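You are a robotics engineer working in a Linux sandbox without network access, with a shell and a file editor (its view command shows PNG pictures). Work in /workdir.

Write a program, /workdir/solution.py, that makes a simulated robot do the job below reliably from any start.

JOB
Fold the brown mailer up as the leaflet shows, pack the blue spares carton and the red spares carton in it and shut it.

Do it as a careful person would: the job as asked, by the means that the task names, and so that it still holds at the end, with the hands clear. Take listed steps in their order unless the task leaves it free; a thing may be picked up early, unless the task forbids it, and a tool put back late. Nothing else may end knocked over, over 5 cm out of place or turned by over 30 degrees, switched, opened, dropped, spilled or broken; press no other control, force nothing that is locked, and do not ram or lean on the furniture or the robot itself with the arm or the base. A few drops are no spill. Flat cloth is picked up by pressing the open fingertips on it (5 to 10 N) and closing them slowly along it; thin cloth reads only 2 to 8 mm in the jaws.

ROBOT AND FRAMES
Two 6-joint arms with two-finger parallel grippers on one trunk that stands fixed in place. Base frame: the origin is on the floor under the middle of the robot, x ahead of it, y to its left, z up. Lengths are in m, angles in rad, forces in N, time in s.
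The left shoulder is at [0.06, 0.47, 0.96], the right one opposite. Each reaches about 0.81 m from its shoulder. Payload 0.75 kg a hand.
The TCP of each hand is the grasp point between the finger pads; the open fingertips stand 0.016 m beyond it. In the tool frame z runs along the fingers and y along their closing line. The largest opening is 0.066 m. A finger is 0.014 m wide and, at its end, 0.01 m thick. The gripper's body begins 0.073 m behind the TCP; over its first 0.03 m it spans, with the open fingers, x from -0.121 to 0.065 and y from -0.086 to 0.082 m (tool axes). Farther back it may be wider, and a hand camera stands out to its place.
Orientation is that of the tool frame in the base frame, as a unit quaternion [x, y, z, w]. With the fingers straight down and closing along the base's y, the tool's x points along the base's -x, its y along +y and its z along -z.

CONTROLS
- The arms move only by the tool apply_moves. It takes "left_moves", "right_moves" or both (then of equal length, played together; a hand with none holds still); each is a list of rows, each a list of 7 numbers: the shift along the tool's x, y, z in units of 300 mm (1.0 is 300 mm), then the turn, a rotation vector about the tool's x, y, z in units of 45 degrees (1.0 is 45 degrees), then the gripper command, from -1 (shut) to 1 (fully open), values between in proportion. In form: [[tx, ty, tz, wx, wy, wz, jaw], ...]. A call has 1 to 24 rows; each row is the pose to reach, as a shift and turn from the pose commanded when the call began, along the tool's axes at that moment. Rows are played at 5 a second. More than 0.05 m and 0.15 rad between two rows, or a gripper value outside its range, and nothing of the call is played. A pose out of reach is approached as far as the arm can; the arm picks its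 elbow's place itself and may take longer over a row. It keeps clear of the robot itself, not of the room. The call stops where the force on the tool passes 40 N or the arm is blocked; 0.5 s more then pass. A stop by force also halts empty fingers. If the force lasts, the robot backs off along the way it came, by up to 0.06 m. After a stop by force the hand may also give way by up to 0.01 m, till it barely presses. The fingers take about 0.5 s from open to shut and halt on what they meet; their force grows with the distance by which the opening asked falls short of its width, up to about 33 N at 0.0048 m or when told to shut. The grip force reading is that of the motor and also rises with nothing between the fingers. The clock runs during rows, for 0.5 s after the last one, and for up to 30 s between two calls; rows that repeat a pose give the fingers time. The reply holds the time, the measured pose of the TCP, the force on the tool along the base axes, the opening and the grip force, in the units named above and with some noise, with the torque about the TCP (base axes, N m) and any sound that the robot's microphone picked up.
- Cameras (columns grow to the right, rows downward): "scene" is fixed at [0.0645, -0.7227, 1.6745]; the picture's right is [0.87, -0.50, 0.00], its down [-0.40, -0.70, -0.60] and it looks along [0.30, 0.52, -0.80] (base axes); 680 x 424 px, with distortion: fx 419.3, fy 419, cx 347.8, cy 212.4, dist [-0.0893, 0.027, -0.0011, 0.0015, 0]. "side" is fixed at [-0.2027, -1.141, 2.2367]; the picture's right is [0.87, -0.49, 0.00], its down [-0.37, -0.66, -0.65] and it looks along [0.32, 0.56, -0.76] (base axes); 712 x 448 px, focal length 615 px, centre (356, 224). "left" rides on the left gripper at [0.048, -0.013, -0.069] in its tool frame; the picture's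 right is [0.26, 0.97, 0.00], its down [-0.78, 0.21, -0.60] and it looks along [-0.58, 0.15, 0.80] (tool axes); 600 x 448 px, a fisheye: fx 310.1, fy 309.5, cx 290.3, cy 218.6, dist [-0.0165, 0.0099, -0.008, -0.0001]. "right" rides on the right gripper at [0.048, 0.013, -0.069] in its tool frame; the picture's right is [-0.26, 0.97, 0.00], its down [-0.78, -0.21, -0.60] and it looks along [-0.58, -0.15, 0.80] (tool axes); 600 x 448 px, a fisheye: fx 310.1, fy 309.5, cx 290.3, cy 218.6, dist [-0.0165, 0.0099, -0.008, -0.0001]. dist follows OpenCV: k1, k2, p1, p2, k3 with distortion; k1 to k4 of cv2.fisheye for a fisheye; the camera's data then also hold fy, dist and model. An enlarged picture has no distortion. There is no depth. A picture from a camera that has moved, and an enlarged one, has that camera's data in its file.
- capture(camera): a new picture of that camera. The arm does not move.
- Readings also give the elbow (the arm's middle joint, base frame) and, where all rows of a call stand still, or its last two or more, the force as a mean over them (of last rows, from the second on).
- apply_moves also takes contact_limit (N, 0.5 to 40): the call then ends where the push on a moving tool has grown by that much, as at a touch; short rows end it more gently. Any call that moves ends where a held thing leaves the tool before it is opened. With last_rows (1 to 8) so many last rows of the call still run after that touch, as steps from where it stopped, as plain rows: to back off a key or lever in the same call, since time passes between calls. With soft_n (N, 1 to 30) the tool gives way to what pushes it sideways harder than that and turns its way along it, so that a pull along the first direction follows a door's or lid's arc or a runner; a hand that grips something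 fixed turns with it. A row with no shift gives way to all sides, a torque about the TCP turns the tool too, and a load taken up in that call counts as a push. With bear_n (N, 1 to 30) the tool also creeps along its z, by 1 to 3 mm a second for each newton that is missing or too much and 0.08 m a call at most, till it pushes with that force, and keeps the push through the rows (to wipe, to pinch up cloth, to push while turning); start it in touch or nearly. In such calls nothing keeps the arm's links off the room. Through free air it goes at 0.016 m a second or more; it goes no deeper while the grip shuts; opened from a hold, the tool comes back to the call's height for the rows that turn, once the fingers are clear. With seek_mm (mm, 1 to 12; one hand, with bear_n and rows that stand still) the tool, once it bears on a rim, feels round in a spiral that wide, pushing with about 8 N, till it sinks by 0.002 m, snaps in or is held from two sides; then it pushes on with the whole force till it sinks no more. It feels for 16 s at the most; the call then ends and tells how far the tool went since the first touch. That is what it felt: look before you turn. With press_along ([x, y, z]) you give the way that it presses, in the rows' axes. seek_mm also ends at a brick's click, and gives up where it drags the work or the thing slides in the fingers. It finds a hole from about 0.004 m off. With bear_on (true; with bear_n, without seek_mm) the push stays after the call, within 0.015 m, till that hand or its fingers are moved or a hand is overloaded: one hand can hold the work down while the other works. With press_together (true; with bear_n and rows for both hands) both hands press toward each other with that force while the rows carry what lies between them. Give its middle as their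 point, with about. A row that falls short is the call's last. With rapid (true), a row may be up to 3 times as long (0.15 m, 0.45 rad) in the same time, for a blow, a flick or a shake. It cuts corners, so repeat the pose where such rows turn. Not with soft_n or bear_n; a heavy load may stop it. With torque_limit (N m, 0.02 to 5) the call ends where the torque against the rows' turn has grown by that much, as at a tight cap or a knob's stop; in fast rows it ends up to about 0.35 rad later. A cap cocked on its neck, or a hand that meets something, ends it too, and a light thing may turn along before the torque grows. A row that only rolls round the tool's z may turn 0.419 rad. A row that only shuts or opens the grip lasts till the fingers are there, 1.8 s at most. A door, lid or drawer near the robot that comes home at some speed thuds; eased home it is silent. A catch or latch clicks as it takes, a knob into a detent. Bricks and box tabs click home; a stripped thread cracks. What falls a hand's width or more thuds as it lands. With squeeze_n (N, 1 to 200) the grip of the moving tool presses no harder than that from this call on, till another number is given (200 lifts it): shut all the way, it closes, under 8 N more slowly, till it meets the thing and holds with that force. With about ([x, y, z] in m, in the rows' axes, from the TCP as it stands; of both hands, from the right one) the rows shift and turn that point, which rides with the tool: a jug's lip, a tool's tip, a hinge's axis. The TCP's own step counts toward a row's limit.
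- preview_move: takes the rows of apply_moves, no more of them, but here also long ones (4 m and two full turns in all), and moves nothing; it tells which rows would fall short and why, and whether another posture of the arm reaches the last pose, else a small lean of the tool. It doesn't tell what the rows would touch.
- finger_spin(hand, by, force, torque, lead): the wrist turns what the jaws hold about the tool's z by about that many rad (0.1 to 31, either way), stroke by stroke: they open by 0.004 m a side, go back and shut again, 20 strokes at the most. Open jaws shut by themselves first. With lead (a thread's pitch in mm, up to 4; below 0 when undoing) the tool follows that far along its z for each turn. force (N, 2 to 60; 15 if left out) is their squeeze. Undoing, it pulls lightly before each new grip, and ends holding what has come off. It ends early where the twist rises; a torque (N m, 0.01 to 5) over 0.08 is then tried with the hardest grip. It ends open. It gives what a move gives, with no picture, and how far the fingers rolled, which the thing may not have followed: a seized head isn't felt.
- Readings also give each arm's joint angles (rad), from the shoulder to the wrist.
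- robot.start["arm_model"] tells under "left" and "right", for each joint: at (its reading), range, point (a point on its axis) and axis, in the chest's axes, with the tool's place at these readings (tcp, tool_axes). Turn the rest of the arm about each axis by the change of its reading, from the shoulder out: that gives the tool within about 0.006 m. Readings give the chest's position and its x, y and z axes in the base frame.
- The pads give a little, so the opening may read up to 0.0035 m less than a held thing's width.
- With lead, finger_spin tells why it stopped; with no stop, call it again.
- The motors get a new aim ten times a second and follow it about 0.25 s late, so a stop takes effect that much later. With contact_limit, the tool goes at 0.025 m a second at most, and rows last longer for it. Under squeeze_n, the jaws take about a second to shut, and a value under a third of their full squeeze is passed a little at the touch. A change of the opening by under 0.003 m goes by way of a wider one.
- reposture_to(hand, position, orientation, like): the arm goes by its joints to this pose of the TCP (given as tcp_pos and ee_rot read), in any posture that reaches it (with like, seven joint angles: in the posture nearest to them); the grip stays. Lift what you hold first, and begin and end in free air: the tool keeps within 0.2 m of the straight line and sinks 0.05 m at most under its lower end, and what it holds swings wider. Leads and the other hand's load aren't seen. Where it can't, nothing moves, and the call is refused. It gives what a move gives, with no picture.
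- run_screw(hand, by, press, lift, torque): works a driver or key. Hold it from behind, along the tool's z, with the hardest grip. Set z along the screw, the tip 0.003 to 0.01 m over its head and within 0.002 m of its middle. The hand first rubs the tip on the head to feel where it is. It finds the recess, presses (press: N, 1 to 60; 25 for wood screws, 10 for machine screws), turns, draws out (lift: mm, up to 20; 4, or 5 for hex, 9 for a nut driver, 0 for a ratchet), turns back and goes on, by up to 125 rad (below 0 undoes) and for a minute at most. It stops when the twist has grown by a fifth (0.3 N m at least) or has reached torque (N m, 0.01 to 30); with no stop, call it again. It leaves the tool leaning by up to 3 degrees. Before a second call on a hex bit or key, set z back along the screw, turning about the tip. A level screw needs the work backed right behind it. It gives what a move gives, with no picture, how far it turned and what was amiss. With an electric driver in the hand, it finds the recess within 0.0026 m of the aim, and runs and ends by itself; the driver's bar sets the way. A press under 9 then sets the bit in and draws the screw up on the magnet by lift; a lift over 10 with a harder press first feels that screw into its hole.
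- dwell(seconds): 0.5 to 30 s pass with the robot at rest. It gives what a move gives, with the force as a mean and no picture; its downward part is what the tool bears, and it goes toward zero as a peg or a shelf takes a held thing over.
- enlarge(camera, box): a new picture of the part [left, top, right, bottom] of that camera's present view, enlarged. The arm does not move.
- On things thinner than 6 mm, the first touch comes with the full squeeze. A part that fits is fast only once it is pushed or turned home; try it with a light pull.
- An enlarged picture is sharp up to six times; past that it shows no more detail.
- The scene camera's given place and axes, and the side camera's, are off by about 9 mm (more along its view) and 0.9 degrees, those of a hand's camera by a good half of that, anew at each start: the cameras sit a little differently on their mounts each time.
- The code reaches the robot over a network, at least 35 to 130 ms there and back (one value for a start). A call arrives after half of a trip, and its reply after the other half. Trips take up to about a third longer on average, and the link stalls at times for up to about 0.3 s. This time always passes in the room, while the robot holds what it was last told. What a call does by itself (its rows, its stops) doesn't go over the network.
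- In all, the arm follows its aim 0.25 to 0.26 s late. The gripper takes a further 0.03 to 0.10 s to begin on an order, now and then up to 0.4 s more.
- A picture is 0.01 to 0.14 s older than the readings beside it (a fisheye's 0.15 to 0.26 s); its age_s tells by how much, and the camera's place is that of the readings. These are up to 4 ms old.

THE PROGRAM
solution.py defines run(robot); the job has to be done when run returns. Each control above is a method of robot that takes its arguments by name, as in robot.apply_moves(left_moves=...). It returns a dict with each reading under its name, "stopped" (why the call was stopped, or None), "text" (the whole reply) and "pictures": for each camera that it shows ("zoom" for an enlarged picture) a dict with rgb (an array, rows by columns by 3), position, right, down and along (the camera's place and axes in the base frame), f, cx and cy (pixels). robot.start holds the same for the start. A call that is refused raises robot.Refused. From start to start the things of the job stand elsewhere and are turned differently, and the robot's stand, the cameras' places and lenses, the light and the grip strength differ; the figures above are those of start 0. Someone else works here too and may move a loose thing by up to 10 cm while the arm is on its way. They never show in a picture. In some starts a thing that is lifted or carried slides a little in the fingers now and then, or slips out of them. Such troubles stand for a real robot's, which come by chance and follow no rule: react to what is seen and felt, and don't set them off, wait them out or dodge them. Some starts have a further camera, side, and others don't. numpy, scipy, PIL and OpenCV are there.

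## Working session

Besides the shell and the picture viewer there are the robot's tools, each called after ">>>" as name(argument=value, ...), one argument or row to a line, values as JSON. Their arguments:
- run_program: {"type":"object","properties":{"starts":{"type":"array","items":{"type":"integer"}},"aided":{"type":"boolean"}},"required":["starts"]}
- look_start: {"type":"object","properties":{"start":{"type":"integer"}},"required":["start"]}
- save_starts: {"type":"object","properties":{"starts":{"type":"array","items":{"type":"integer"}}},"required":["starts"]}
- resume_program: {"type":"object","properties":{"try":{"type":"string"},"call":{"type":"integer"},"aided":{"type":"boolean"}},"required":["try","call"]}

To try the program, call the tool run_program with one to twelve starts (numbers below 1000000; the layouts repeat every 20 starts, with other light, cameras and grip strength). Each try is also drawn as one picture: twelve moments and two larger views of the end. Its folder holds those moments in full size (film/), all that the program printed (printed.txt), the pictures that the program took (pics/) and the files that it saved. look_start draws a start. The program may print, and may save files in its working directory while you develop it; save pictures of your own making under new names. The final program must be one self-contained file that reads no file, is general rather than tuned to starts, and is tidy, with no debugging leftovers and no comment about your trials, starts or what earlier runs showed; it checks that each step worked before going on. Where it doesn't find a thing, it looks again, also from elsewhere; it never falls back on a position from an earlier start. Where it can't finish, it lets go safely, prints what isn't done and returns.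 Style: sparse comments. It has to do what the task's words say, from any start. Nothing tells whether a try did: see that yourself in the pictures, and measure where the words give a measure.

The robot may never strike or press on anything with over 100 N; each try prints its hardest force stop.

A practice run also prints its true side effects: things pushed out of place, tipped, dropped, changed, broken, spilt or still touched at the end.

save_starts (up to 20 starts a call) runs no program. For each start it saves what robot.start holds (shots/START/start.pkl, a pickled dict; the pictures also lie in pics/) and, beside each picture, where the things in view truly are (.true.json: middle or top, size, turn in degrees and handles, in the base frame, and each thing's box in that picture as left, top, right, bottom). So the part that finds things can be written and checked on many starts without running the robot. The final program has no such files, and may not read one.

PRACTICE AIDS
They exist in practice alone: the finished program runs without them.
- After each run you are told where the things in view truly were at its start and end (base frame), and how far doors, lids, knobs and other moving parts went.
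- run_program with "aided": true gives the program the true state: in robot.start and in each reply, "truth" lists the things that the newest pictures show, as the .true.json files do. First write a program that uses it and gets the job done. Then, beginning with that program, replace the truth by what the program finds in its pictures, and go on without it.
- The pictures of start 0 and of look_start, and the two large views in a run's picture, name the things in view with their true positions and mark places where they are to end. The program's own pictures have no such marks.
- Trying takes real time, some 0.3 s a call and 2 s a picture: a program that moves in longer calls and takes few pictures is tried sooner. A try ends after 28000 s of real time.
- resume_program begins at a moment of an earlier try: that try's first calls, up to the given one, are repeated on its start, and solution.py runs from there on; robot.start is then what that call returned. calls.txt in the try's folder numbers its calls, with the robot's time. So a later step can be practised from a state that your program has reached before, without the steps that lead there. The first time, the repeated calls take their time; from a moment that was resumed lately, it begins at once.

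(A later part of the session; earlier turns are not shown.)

View /workdir/v/m.png

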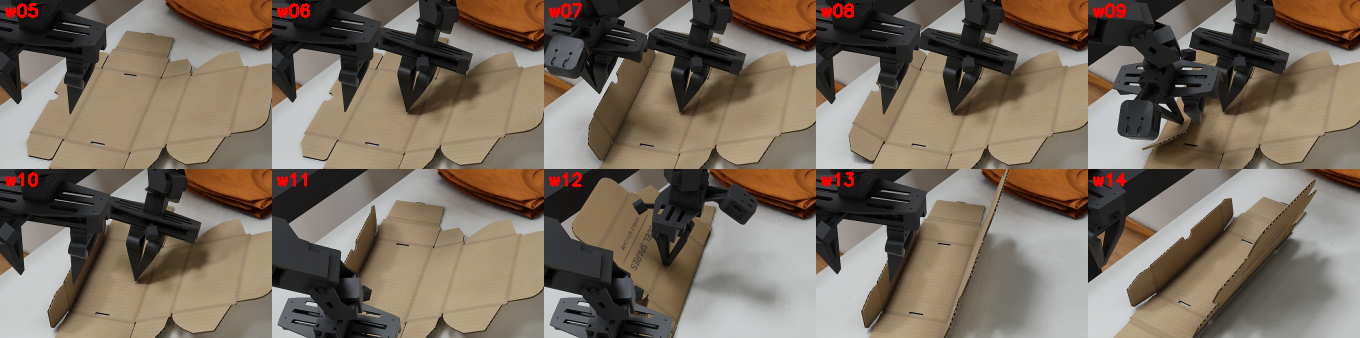

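```bash
cd /workdir && wc -l src/* dev/*.py dev/*.sh
```

```text
   89 src/a_base.py
  201 src/b_arm.py
  106 src/c_model.py
  141 src/d_sight.py
  135 src/e_job.py
  226 src/f_fold.py
   60 dev/dry.py
   14 dev/e1.py
   14 dev/e2.py
   15 dev/e3.py
   32 dev/e4.py
   15 dev/f.py
   20 dev/geom.py
    8 dev/grip.py
   90 dev/h.py
  107 dev/lib0.py
   45 dev/lib1.py
   48 dev/lib2.py
   11 dev/m.py
   20 dev/mont.py
   15 dev/rect.py
   15 dev/t1.py
   17 dev/t10.py
   34 dev/t11.py
   21 dev/t12.py
   11 dev/t13.py
   22 dev/t14.py
   14 dev/t2.py
   30 dev/t3.py
   15 dev/t4.py
    9 dev/t5.py
   12 dev/t6.py
   16 dev/t7.py
   11 dev/t8.py
   19 dev/t9.py
   11 dev/x1.py
   12 dev/x2.py
   21 dev/x3.py
   14 dev/x4.py
    2 dev/l.sh
    2 dev/mk.sh
 1720 total
```

```bash
cd /workdir && cat src/a_base.py src/b_arm.py
```

```text
"""Fold the mailer as its leaflet shows, pack the two spares cartons and shut it.

Places on the mailer are (u, v, z) in mm: u from the middle of its base toward the lid,
v to the left, z up from the table. Angles of creases are in degrees, 0 when flat.
"""
from collections import namedtuple

import cv2
import numpy as np
from scipy.ndimage import map_coordinates
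from scipy.optimize import least_squares
from scipy.spatial.transform import Rotation

LEFT, RIGHT = 1, -1
SIDES = (LEFT, RIGHT)
NAME = {LEFT: 'left', RIGHT: 'right'}
OPEN, SHUT = 1.0, -1.0


class Failed(Exception):
    """A step that could not be done."""


# ---------------------------------------------------------------- geometry

def unit(v):
    v = np.asarray(v, float)
    return v / np.linalg.norm(v, axis=-1, keepdims=True)


def turn(vector):
    return cv2.Rodrigues(np.asarray(vector, float))[0]


def turn_of(R):
    return Rotation.from_matrix(R).as_rotvec()


def pose(R=None, p=(0, 0, 0)):
    T = np.eye(4)
    if R is not None:
        T[:3, :3] = R
    T[:3, 3] = p
    return T


def inverse(T):
    return pose(T[:3, :3].T, -T[:3, :3].T @ T[:3, 3])


def carry(T, points):
    return np.asarray(points, float) @ T[:3, :3].T + T[:3, 3]


def nudge(six):
    return pose(turn(six[3:]), six[:3])


def between(A, B):
    """The shift and turn from pose A to pose B, in A's axes."""
    D = inverse(A) @ B
    return np.r_[D[:3, 3], turn_of(D[:3, :3])]


def flat_pose(x, y, yaw, z):
    return pose(turn([0, 0, yaw]), [x, y, z])


def wrap(angle):
    return (angle + np.pi) % (2 * np.pi) - np.pi


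def sind(degrees):
    return np.sin(np.radians(degrees))


def cosd(degrees):
    return np.cos(np.radians(degrees))


def stance(facing, ahead=0.0, left=0.0):
    """Tool axes for fingers that point down, but `ahead` degrees toward +x and `left` toward +y.

    The hand's camera looks toward the compass angle `facing`; the jaws close across that.
    """
    upright = turn([0, 0, np.radians(facing)]) @ np.diag([-1.0, 1.0, -1.0])
    return turn(np.radians([left, -ahead, 0])) @ upright


# ---------------------------------------------------------------- the arms

JOINTS = [0, 1, 3, 4, 5, 6]
TO_TIP = pose(p=(0, 0, 0.016))
# A joint at rest lies off its command by a sag and by friction, both growing with the weight it bears.
SAG = np.radians([0, 0.149, 0.147, 0.77, 0.3, 0])
FRICTION = np.radians([0.27, 0.12, 0.10, 0.21, 0.12, 0.38])
LOAD_FRICTION = np.radians([0, 0.084, 0.095, 0, 0, 0])
STRAIGHTEST = 0.55
STIFFNESS = np.array([55, 220, 240, 55, 120, 40])

# Where the fingertips are to go, the jaw command (None keeps it), mm a row, and the force to exert there.
# With no step the arm goes by its joints.
Waypoint = namedtuple('Waypoint', 'tip jaw step push', defaults=(None, None, 30, (0, 0, 0)))


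class Arm:
    """One arm: its kinematics, what has been learnt of its errors, and what it was last told."""

    def __init__(self, start, side):
        self.side, self.name = side, NAME[side]
        model = start['arm_model'][self.name]
        chest = np.array(start['chest position'])
        self.at = np.array(model['at'])[JOINTS]
        self.limits = np.array(model['range'])[JOINTS]
        self.points = np.array(model['point'])[JOINTS] + chest
        self.axes = unit(np.array(model['axis'])[JOINTS])
        axes = Rotation.from_matrix(np.array(model['tool_axes']).T).as_matrix()
        self.tool = pose(axes, np.array(model['tcp']) + chest)
        self.shoulder = self.points[1]
        self.offsets = np.zeros(6)
        self.mount = np.zeros(6)
        self.read(start)
        self.jaw = float(np.clip(self.width / 0.033 - 1, -1, 1))
        self.rebase()

    def chain(self, q):
        """The tool's pose, and a point on each joint's axis with that axis."""
        R, t, points, axes = np.eye(3), np.zeros(3), [], []
        for point, axis, angle in zip(self.points, self.axes, q - self.at):
            points.append(R @ point + t)
            axes.append(R @ axis)
            Q = turn(axis * angle)
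            t, R = t + R @ (point - Q @ point), R @ Q
        return pose(R, t) @ self.tool, np.array(points), np.array(axes)

    def forward(self, q):
        return self.chain(q)[0]

    def load(self, q):
        """The torque that the arm's own weight puts on each joint."""
        T, points, axes = self.chain(q)
        masses = [(2, (points[1] + points[2]) / 2, 0.8), (3, (points[2] + points[4]) / 2, 0.85),
                  (6, carry(T, [-0.01, 0, -0.11]), 0.9)]
        return sum(-9.8 * mass * np.cross(axes, middle - points)[:, 2] * (np.arange(6) < count)
                   for count, middle, mass in masses)

    def solve(self, tip, q):
        """Joint readings near q that put the fingertips at this pose, and how far they miss.

        The tool leans a little off rather than the elbow straightening or the forearm rolling far.
        """
        q = np.array(q, float)
        for _ in range(60):
            T, points, axes = self.chain(q + self.offsets)
            T = T @ TO_TIP
            error = np.r_[tip[:3, 3] - T[:3, 3], 0.04 * turn_of(tip[:3, :3] @ T[:3, :3].T)]
            ease = np.diag([0, 0, 0.05 * (q[2] < STRAIGHTEST), 0.003, 0, 0])
            J = np.vstack([np.hstack([np.cross(axes, T[:3, 3] - points), 0.04 * axes]).T, ease])
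            step = np.linalg.solve(J.T @ J + 2e-6 * np.eye(6), J.T @ np.r_[error, ease @ ([0, 0, STRAIGHTEST, 0, 0, 0] - q)])
            step *= min(1.0, 0.3 / (np.abs(step).max() + 1e-12))
            q = np.clip(q + step, self.limits[:, 0] + 0.03, self.limits[:, 1] - 0.03)
            if np.abs(step).max() < 1e-4:
                break
        return q, np.linalg.norm(error * np.repeat([1, 0.3], 3))

    def posture(self, tip):
        """Joint readings for this pose with the elbow up and the forearm least rolled, or None."""
        heading = np.arctan2(*(tip[:2, 3] - self.shoulder[:2])[::-1])
        found = [self.solve(tip, [heading, 0.6, 1.2, 0, 1.1, roll]) for roll in (-2.1, 0, 2.1)]
        found = [q for q, miss in found if miss < 0.002 and abs(q[3]) < 1.9]
        return min(found, key=lambda q: abs(q[3]) + 0.1 * abs(q[5]), default=None)

    def read(self, reply):
        key = self.name + '_'
        self.joints = np.array(reply[key + 'joint angles'])[JOINTS]
        self.reading = pose(Rotation.from_quat(reply[key + 'ee_rot']).as_matrix(), reply[key + 'tcp_pos'])
        self.width = reply[key + 'width']
        self.force = np.array(reply[key + 'ft_force'])

    def corrected(self, reading, joints):
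        return self.forward(joints + self.offsets) @ inverse(self.forward(joints)) @ reading

    @property
    def tip(self):
        return self.corrected(self.reading, self.joints) @ TO_TIP

    def rebase(self):
        self.sent, self.aim, self.q = self.reading, self.tip, self.joints
        self.lead, self.push, self.astray = np.zeros(6), np.zeros(3), True

    def command(self, q):
        """The pose to ask for, so that the soft joints come to rest at q while exerting self.push."""
        T, points, axes = self.chain(q)
        load = self.load(q)
        effort = np.cross(axes, (T @ TO_TIP)[:3, 3] - points) @ self.push
        friction = FRICTION + LOAD_FRICTION * np.abs(load)
        self.lead = np.clip(self.lead + 4 * (q - self.q) / friction, -1, 1)
        self.q = q
        return self.forward(q - SAG * load + friction * self.lead + effort / STIFFNESS)

    def swing(self, tip):
        start, goal = self.q, self.posture(tip)
        if goal is None:
            self.rebase()
            raise Failed('a pose is out of reach of the %s arm' % self.name)
        path = [self.forward(q) for q in np.linspace(start, goal, 7)]
        longest = max(max(np.linalg.norm(between(A, B).reshape(2, 3), axis=1) / [0.036, 0.12])
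                      for A, B in zip(path, path[1:]))
        self.aim, self.push = tip, np.zeros(3)
        return [(self.command(q), self.jaw) for q in np.linspace(start, goal, int(6 * longest) + 2)[1:]]

    def rows(self, way):
        """Cuts a list of waypoints into rows of (command, jaw)."""
        rows = []
        for goal, jaw, step, push in way:
            self.jaw = self.jaw if jaw is None else jaw
            if step is None:
                rows += self.swing(goal)
                continue
            start, six = self.aim, between(self.aim, self.aim if goal is None else goal)
            pushed, more = self.push, np.array(push) - self.push
            count = int(np.ceil(max(np.linalg.norm(six[:3]) * 1000 / step, np.linalg.norm(six[3:]) / 0.11,
                                    np.linalg.norm(more * [1, 1, 0.4]) / 2, 1) - 1e-6))
            for k in range(1, count + 1):
                self.aim, self.push = start @ nudge(six * k / count), pushed + more * k / count
                q, miss = self.solve(self.aim, self.q)
                if miss > 0.002:
                    self.rebase()
                    raise Failed('a pose is out of reach of the %s arm' % self.name)
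                rows.append((self.command(q), self.jaw))
        short = []
        for (A, _), (B, jaw) in zip([(self.sent, None)] + rows, rows):
            six = between(A, B)
            count = int(max(np.linalg.norm(six.reshape(2, 3), axis=1) / [0.048, 0.143])) + 1
            short += [(A @ nudge(six * k / count), jaw) for k in range(1, count + 1)]
        return short


class Hands:
    """Moves the two arms by the true places of their fingertips."""

    def __init__(self, robot):
        self.robot = robot
        self.arm = {side: Arm(robot.start, side) for side in SIDES}
        self.clicks = 0

    def take(self, reply):
        self.reply = reply
        for arm in self.arm.values():
            arm.read(reply)

    def play(self, rows, **options):
        """Plays rows for one or both arms; False if the call was cut short."""
        length = max(len(r) for r in rows.values())
        for first in range(0, length, 24):
            moves, last = {}, {}
            for side, path in rows.items():
                arm = self.arm[side]
                part = [path[min(k, len(path) - 1)] for k in range(first, min(length, first + 24))]
                moves[arm.name + '_moves'] = [
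                    [*(between(arm.sent, T) / np.repeat([0.3, np.pi / 4], 3)).tolist(), float(jaw)] for T, jaw in part]
                last[side] = part[-1][0]
            self.take(self.robot.apply_moves(**moves, **options))
            if self.reply['stopped'] or any('out of reach' in key for key in self.reply):
                for side in SIDES:
                    if side in rows or NAME[side] + ' hand' in self.reply['text']:
                        self.arm[side].rebase()
                return False
            for side in rows:
                self.arm[side].sent = last[side]
        return True

    def move(self, ways, **options):
        return self.play({side: self.arm[side].rows(way) for side, way in ways.items()}, **options)

    def jump(self, side, tip, like=None):
        """Goes through free air by the joints, which also settles what pose the arm was last told."""
        arm = self.arm[side]
        q, miss = arm.solve(tip, arm.q if like is None else like)
        if miss > 0.002:
            raise Failed('a pose is out of reach of the %s arm' % arm.name)
        arm.push = np.zeros(3)
        T = arm.command(q)
        self.take(self.robot.reposture_to(hand=arm.name, position=T[:3, 3].tolist(),
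                                          orientation=Rotation.from_matrix(T[:3, :3]).as_quat().tolist(),
                                          like=np.insert(q, 2, 0).tolist()))
        arm.sent, arm.aim, arm.astray = T, tip, False
        if self.reply['stopped']:
            arm.rebase()
            raise Failed('the %s arm was stopped on its way' % arm.name)
```

```bash
cd /workdir && cat src/c_model.py src/d_sight.py src/e_job.py
```

```text
# ---------------------------------------------------------------- the mailer's shape

CARD = 0.003


def mirrored(half):
    return half + [(u, -v) for u, v in half[::-1] if v]


def cut_panels():
    """Each panel's name, parent, direction from its crease, the crease's place, and outline."""
    ear = [(55, 90), (106.5, 90), (106, 111.5), (91, 137.5), (59.5, 137.5), (55, 133)]
    notch = [(-98.5, 0), (-99.9, 5.2), (-103.7, 9.1), (-109, 10.5)]
    tuck = [(209.4, 78.2), (240, 78.2), (248, 76.7), (255, 72.2), (259.5, 65.7), (261, 57.8)]
    panels = [
        ('base', None, None, 0, mirrored([(-51.5, 93.3), (51.5, 93.3)])),
        ('front', 'base', (-1, 0), 51.5, mirrored(notch + [(-109, 90.5), (-51.5, 90.5)])),
        ('back', 'base', (1, 0), 51.5, mirrored([(51.5, 90.5), (109.6, 90.5)])),
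        ('lid', 'back', (1, 0), 109.6, mirrored([(109.6, 83), (209.4, 83)])),
        ('tuck', 'lid', (1, 0), 209.4, mirrored(tuck))]
    for side in SIDES:
        for name, parent, crease, outline in [
                ('front ear', 'front', 90, [(-u, v) for u, v in ear]),
                ('back ear', 'back', 90, ear),
                ('outer', 'base', 93.3, [(-53, 93.3), (53, 93.3), (53, 151.1), (-53, 151.1)]),
                ('top', ('outer', side), 151.1, [(-48.5, 151.1), (48.5, 151.1), (48.2, 158), (-48.2, 158)]),
                ('inner', ('top', side), 158, [(-48.2, 158), (48.2, 158), (45.5, 214), (9.5, 214), (7.5, 217.6),
                                               (-7.5, 217.6), (-9.5, 214), (-45.5, 214)]),
                ('wing', 'lid', 82, [(113, 82), (202.8, 82), (186, 131.5), (155, 131.5), (137, 120.5),
                                     (123.5, 108), (116, 96.6)])]:
            panels.append(((name, side), parent, (0, side), crease, [(u, v * side) for u, v in outline]))
    return panels


class Pattern:
    """The flat pattern as a map of panels, with points along every panel's edges and inside it."""

    def __init__(self):
        self.panels = cut_panels()
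        self.names = [panel[0] for panel in self.panels]
        self.map = np.full((1200, 1200), -1, np.int16)
        for k, panel in enumerate(self.panels):
            cv2.fillPoly(self.map, [np.round(np.array(panel[4]) * 2 + 600).astype(np.int32)], k)
        points, normals, owners = [], [], []
        for k, panel in enumerate(self.panels):
            corners = np.array(panel[4], float)
            sense = np.sign(cv2.contourArea(corners.astype(np.float32), True))
            for a, b in zip(corners, np.roll(corners, -1, 0)):
                length = np.linalg.norm(b - a)
                for s in np.linspace(2, length - 2, int(length / 4) + 1) if length > 7 else []:
                    points.append([*(a + (b - a) * s / length) / 1000, 0])
                    normals.append(np.array([b[1] - a[1], a[0] - b[0], 0]) * sense / length)
                    owners.append(k)
        self.points, self.normals, self.owners = np.array(points), np.array(normals), np.array(owners)
        self.cut = self.panel_at(self.points + self.normals * 0.0012) < 0

    def panel_at(self, points):
        index = np.clip(np.round(points[..., :2] * 2000 + 600), 0, 1199).astype(int)
        return self.map[index[..., 1], index[..., 0]]

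    def fold(self, base, angles):
        """The poses of all panels, for the base's pose on the table and the creases' angles."""
        poses = {None: base @ pose(p=(0, 0, CARD / 2))}
        for name, parent, way, crease, _ in self.panels:
            poses[name] = poses[parent]
            if angles.get(name):
                R = turn(np.array([way[1], -way[0], 0]) * np.radians(angles[name]))
                pivot = np.array([*way, 0]) * crease / 1000
                poses[name] = poses[parent] @ pose(R, pivot - R @ pivot)
        return np.array([poses[name] for name in self.names])

    def first_hit(self, poses, eye, points):
        """For rays from the eye through the points: the panel met first, and at what share of the way."""
        R, t = poses[:, :3, :3], poses[:, :3, 3]
        origin = np.einsum('kji,kj->ki', R, eye - t)
        rays = (points - eye) @ R
        share = -origin[:, None, 2] / np.where(np.abs(rays[..., 2]) < 1e-9, 1e-9, rays[..., 2])
        own = self.panel_at(origin[:, None] + rays * share[..., None]) == np.arange(len(poses))[:, None]
        share = np.where(own & (share > 0), share, np.inf)
        return np.where(np.isfinite(share.min(0)), share.argmin(0), -1), share.min(0)

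    def edge_places(self, poses, index, faces):
        T = poses[self.owners[index]]
        return np.einsum('nij,nj->ni', T[:, :3, :3], self.points[index] + faces[:, None] * [0, 0, CARD / 2]) + T[:, :3, 3]

    def visible_edges(self, poses, eye, focal):
        """The edge points where brown card ends in the picture: index, face seen, place, way out, way along."""
        index = np.arange(len(self.points))
        R = poses[self.owners, :3, :3]
        out, up = np.einsum('nij,nj->ni', R, self.normals), R[:, :, 2]
        ray = eye - self.edge_places(poses, index, np.zeros(len(index)))
        distance = np.linalg.norm(ray, axis=1)
        facing = (ray * up).sum(1) / distance
        faces = np.sign(facing)
        P = self.edge_places(poses, index, faces)
        cut_seen = self.cut & ((ray * out).sum(1) / distance * CARD * focal / distance > 1.2)
        inside = self.first_hit(poses, eye, P - out * 0.002)[1]
        behind, outside = self.first_hit(poses, eye, P + out * 0.004)
        free = (np.minimum(inside, outside) > 1 - 0.002 / distance) & (np.abs(facing) > 0.15)
        use = free & (cut_seen | (behind < 0))
        return index[use], faces[use], P[use], out[use], np.cross(up, out)[use]


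PATTERN = Pattern()


# ---------------------------------------------------------------- pictures

class Sight:
    """A picture with its camera's pose and the colour measures used on it."""

    def __init__(self, picture):
        self.lens = picture
        self.focal = picture['f']
        axes = Rotation.from_matrix(np.column_stack([picture[k] for k in ('right', 'down', 'along')])).as_matrix()
        self.pose = self.given = pose(axes, picture['position'])
        rgb = cv2.GaussianBlur(picture['rgb'].astype(np.float32), (0, 0), 0.7)
        low, high = rgb.min(2), rgb.max(2)
        pale = (high - low < 0.22 * high) & (high > 70) & (high < 250)
        if pale.sum() > 500:
            white = np.median(rgb[pale & (low >= np.median(low[pale]))], 0)
            rgb *= white.mean() / white
        self.rgb = rgb
        self.light = rgb.mean(2)
        self.brown = rgb[..., 0] - rgb[..., 2]
        dark = ((self.light < 0.36 * np.percentile(self.light, 90)) & (self.brown < 18)).astype(np.uint8)
        self.blocked = cv2.dilate(cv2.morphologyEx(dark, cv2.MORPH_OPEN, np.ones((9, 9))), np.ones((9, 9)))

    def pixels(self, points, camera=None):
        q = carry(inverse(self.pose if camera is None else camera), points)
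        lens = self.lens
        depth = np.maximum(q[..., 2], 1e-6)
        x, y = q[..., 0] / depth, q[..., 1] / depth
        if lens.get('model') == 'fisheye':
            r = np.hypot(q[..., 0], q[..., 1]) + 1e-12
            t = np.minimum(np.arctan2(r, q[..., 2]), 1.4)
            bent = t * np.polyval([*lens['dist'][::-1], 1], t * t)
            x, y = q[..., 0] * bent / r, q[..., 1] * bent / r
        elif lens.get('dist') is not None:
            k1, k2, p1, p2, k3 = lens['dist']
            r2 = np.minimum(x * x + y * y, 2.0)
            gain = np.polyval([k3, k2, k1, 1], r2)
            x, y = x * gain + 2 * p1 * x * y + p2 * (r2 + 2 * x * x), y * gain + p1 * (r2 + 2 * y * y) + 2 * p2 * x * y
        return np.stack([lens['f'] * x + lens['cx'], lens.get('fy', lens['f']) * y + lens['cy']], -1)

    @staticmethod
    def at(image, pixels, beyond=np.nan):
        return map_coordinates(image, [pixels[..., 1], pixels[..., 0]], order=1, cval=beyond, output=np.float32)

    def kinds(self):
        """Masks of what looks like card and what looks like the bare table."""
        red, green, blue = np.moveaxis(self.rgb, 2, 0)
        tint = self.brown / (self.light + 10)
        card = (tint > 0.2) & (tint < 0.85) & (red - green < 0.62 * self.brown) & (red > green)
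        table = (self.rgb.max(2) - self.rgb.min(2) < 0.14 * self.light) & (self.light > 0.45 * np.percentile(self.light, 90))
        return card.astype(np.float32), table.astype(np.float32)

    def edges(self, poses, reach, camera=None):
        """Seeks the card's edges within `reach` pixels of where they should be."""
        camera = self.pose if camera is None else camera
        index, faces, P, out, along = PATTERN.visible_edges(poses, camera[:3, 3], self.focal)
        spot = self.pixels(P, camera)
        keep = self.at(self.blocked, spot, 1) < 0.01
        index, faces, P, out, along, spot = (a[keep] for a in (index, faces, P, out, along, spot))
        along = unit(self.pixels(P + along * 0.0005, camera) - spot + 1e-9)
        normal = along[:, ::-1] * [-1, 1]
        normal *= np.sign((normal * (self.pixels(P + out * 0.0005, camera) - spot)).sum(1))[:, None]
        steps = np.arange(-reach - 1.5, reach + 1.6, 0.5)
        line = spot[:, None] + normal[:, None] * steps[:, None]
        profile = sum(self.at(self.brown, line + along[:, None] * k) for k in (-1, 0, 1)) / 3
        fall = (profile[:, :-6] - profile[:, 6:]) / (np.abs(profile[:, :-6]) + 25)
        slope = profile[:, 1:-5] - profile[:, 5:-1]
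        clear = self.at(self.blocked, line[:, 3:-3], 1) < 0.01
        slope, fall = np.nan_to_num(slope) * clear, np.nan_to_num(fall) * clear
        best = np.clip((slope * (1 - 0.4 * (steps[3:-3] / reach) ** 2)).argmax(1), 1, slope.shape[1] - 2)
        n = np.arange(len(best))
        a, b, c = slope[n, best - 1], slope[n, best], slope[n, best + 1]
        shift = steps[best + 3] + 0.5 * np.clip(0.5 * (a - c) / np.minimum(a - 2 * b + c, -1e-6), -1, 1)
        return dict(index=index, faces=faces, found=spot + normal * shift[:, None], normal=normal,
                    shift=shift, clear=fall[n, best] > 0.22)

    def misfit(self, edges, poses, camera=None):
        spots = self.pixels(PATTERN.edge_places(poses, edges['index'], edges['faces']), camera)
        return ((spots - edges['found']) * edges['normal']).sum(1)[edges['clear']]


def refine(sights, build, spread, reaches):
    """Fits parameters, each 0 +- its spread, to the card's edges; build gives the panels' and cameras' poses."""
    x, spread = np.zeros(len(spread)), np.asarray(spread, float)
    for reach in reaches:
        poses, cameras = build(x * spread)
        edges = [s.edges(poses, reach, c) for s, c in zip(sights, cameras)]

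        def misfit(y):
            poses, cameras = build(y * spread)
            return np.concatenate([s.misfit(e, poses, c) for s, e, c in zip(sights, edges, cameras)])

        r = misfit(x)
        J = np.column_stack([(misfit(x + d * 0.01) - r) * 100 for d in np.eye(len(x))])
        step = np.zeros(len(x))
        for scale in np.geomspace(reach / 2, max(0.6, reach / 8), 5):
            weight = 0.5 / (1 + ((r + J @ step) / scale) ** 2) / max(1.0, reach / 6)
            information = J.T @ (J * weight[:, None]) + np.eye(len(x))
            step = -np.linalg.solve(information, J.T @ (weight * r) + x)
        x = x + step
    return x * spread, information / np.outer(spread, spread)


def agreement(sight, poses, camera=None):
    """How many of the edge points that should show lie on an edge, and how many should show."""
    edges = sight.edges(poses, 3, camera)
    return int((edges['clear'] & (np.abs(edges['shift']) < 1.5)).sum()), len(edges['index'])


def seek_blank(sight, table, yaws):
    """The flat blank's rough (x, y, yaw) as this picture alone has it."""
    cell = 0.004
    xs, ys = np.arange(-0.15, 1.05, cell), np.arange(-0.7, 0.8, cell)
    grid = np.stack([*np.meshgrid(xs, ys), np.full((len(ys), len(xs)), table)], -1)
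    card, bare = (sight.at(mask, sight.pixels(grid), 0) for mask in sight.kinds())
    span = np.arange(-75, 76) * cell
    patch = np.stack([*np.meshgrid(span, span), np.zeros((151, 151))], -1)
    best = (-np.inf, None)
    for yaw in yaws:
        inside = (PATTERN.panel_at(patch @ turn([0, 0, yaw])) >= 0).astype(np.float32)
        ring = cv2.dilate(inside, np.ones((11, 11))) - inside
        score = (cv2.matchTemplate(card, 0.5 * inside - 0.3 * ring, cv2.TM_CCORR)
                 + cv2.matchTemplate(bare, ring - inside, cv2.TM_CCORR))
        _, top, _, (i, j) = cv2.minMaxLoc(score)
        if top > best[0]:
            best = (top, np.array([xs[i + 75], ys[j + 75], yaw]))
    return best[1]


def camera_over_blank(sight, place, table):
    """The camera's pose in the flat blank's frame and how sure that is, or None."""
    base = flat_pose(*place, table)
    poses = PATTERN.fold(base, {})
    six, information = refine([sight], lambda six: (poses, [sight.pose @ nudge(six)]),
                              [0.02] * 3 + [0.08] * 3, (24, 20, 16, 12, 8, 5, 3, 3))
    camera = sight.pose @ nudge(six)
    good, count = agreement(sight, poses, camera)
    if good < 110 or good < 0.55 * count:
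        return None
    return inverse(base) @ camera, information


# ---------------------------------------------------------------- finding the mailer, and the arms' own errors

MIDDLE = 55
TABLE_GUESS = 0.74


class Bench(Hands):
    """Knows where the mailer is and keeps the arms calibrated against it."""

    def __init__(self, robot):
        super().__init__(robot)
        self.table = TABLE_GUESS
        self.place = None
        self.angles = {}
        self.views = []
        self.places = []

    @property
    def base(self):
        return flat_pose(*self.place, self.table)

    def at(self, u, v, z, R, jaw=None, step=30, push=(0, 0, 0)):
        """A waypoint given on the mailer."""
        return Waypoint(self.base @ pose(R, np.array([u, v, z]) / 1000), jaw, step, self.base[:3, :3] @ push)

    def where(self, side):
        """The fingertips' (u, v, z)."""
        return (inverse(self.base) @ self.arm[side].tip)[:3, 3] * 1000

    def rise(self, side, mm, jaw=None, step=30):
        """A waypoint straight above the hand's present aim."""
        return Waypoint(pose(p=(0, 0, mm / 1000)) @ self.arm[side].aim, jaw, step)

    def capture(self, camera):
        return Sight(self.robot.capture(camera=camera)['pictures'][camera])

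    def see(self, side):
        arm = self.arm[side]
        sight = self.capture(arm.name)
        sight.pose = arm.corrected(sight.given, arm.joints) @ nudge(arm.mount)
        return sight

    def stand_by(self, side, middle, height, facing=0, ahead=0, left=0, out=0.16):
        """A reachable pose on the hand's own side of a place on the table, its camera turned that way."""
        arm = self.arm[side]
        spot = np.array([np.clip(middle[0] - 0.08, 0.26, 0.36), middle[1] + side * out])
        away = spot - arm.shoulder[:2]
        spot = arm.shoulder[:2] + unit(away) * np.clip(np.linalg.norm(away), 0.3, 0.53)
        heading = np.degrees(np.arctan2(*(middle - spot)[::-1]))
        R = turn([0, 0, np.radians(heading)]) @ stance(facing, ahead, left * side)
        return pose(R, [*spot, self.table + height])

    def find_blank(self):
        sights = [Sight(picture) for picture in self.robot.start['pictures'].values()]
        for side in SIDES:
            self.jump(side, self.stand_by(side, np.array([0.42, 0.05]), 0.27, out=0.2))
        for y in (0.05, 0.25, -0.15, None):
            for sight in sorted(sights, key=lambda s: s.lens.get('model') == 'fisheye'):
                place = seek_blank(sight, self.table, np.radians(np.arange(0, 360, 6)))
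                if camera_over_blank(sight, place, self.table):
                    self.place = place
                    return
            if y is not None:
                self.move({s: [Waypoint(self.stand_by(s, np.array([0.42, y]), 0.27, out=0.2), OPEN)] for s in SIDES})
                sights = [self.see(side) for side in SIDES] + [self.capture('scene')]
        raise Failed('the flat mailer was not found')

    def note_view(self, side):
        """Takes a picture of the flat blank for the calibration."""
        arm, sight = self.arm[side], self.see(side)
        for yaws in (self.place[2] + np.radians([-8, -4, 0, 4, 8]), np.radians(np.arange(0, 360, 6))):
            place = seek_blank(sight, self.table, yaws)
            found = camera_over_blank(sight, place, self.table)
            if found:
                cover = np.linalg.inv(found[1]) * 4 + np.diag([0.0005] * 3 + [0.002] * 3) ** 2
                self.views.append(dict(side=side, joints=arm.joints, given=sight.given, seen=found[0],
                                       weight=np.linalg.inv(np.linalg.cholesky(cover)), epoch=len(self.places) - 1))
                return

    def adjust(self):
        """Fits joint offsets, camera mounts, the table's height and the blank's places to all views."""
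        def unpack(x):
            for side, part in zip(SIDES, (x[:12], x[12:24])):
                self.arm[side].offsets, self.arm[side].mount = part[:6], part[6:]
            self.table = TABLE_GUESS + x[24]
            self.places = list(x[25:].reshape(-1, 3))

        def errors():
            for view in self.views:
                arm = self.arm[view['side']]
                camera = arm.corrected(view['given'], view['joints']) @ nudge(arm.mount)
                yield view['weight'] @ between(flat_pose(*self.places[view['epoch']], self.table) @ view['seen'], camera)

        def misfit(x):
            unpack(x)
            robust = [e / (1 + e @ e / 50) ** 0.4 for e in errors()]
            return np.concatenate(robust + [(x - prior) / spread])

        spread = np.r_[([0.015, 0.015, 0.02, 0.04, 0.04, 0.04] + [0.004] * 3 + [0.007] * 3) * 2, 0.003,
                       [0.3] * (3 * len(self.places))]
        prior = np.r_[np.zeros(25), np.ravel(self.places)]
        start = np.r_[np.ravel([[self.arm[s].offsets, self.arm[s].mount] for s in SIDES]),
                      self.table - TABLE_GUESS, np.ravel(self.places)]
        unpack(least_squares(misfit, start, x_scale=np.minimum(spread, 0.03), max_nfev=25).x)
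        self.place = self.places[-1].copy()
        for arm in self.arm.values():
            arm.aim = arm.forward(arm.q + arm.offsets) @ TO_TIP
        return [np.linalg.norm(e) for e in errors()]

    def survey(self, looks):
        """Looks at the flat blank with both hands from several poses; False if the views disagree."""
        self.places.append(self.place.copy())
        first = len(self.views)
        middle = carry(self.base, [MIDDLE / 1000, 0, 0])[:2]
        for look in looks:
            self.move({side: [Waypoint(self.stand_by(side, middle, *look), OPEN), Waypoint()] for side in SIDES})
            for side in SIDES:
                self.note_view(side)
        errors = self.adjust()
        good = [view for view, e in zip(self.views, errors) if e < 10]
        counts = [sum(view['side'] == side and view['epoch'] == len(self.places) - 1 for view in good) for side in SIDES]
        self.views = good if min(counts) >= 0.7 * len(looks) else self.views[:first]
        return len(self.views) > first

    def calibrate(self):
        looks = [(0.24, 0, -10, 0), (0.16, 45, 0, -15), (0.10, 20, 20, 20), (0.17, -40, 5, 25),
                 (0.11, -25, -22, -5), (0.08, -45, 15, -25), (0.12, 40, -15, 15)]
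        for _ in range(3):
            if self.survey(looks):
                return
            sight = self.capture('scene')
            place = seek_blank(sight, self.table, np.radians(np.arange(0, 360, 6)))
            if camera_over_blank(sight, place, self.table):
                self.place = place
        raise Failed('the hand cameras could not be calibrated on the flat mailer')
```

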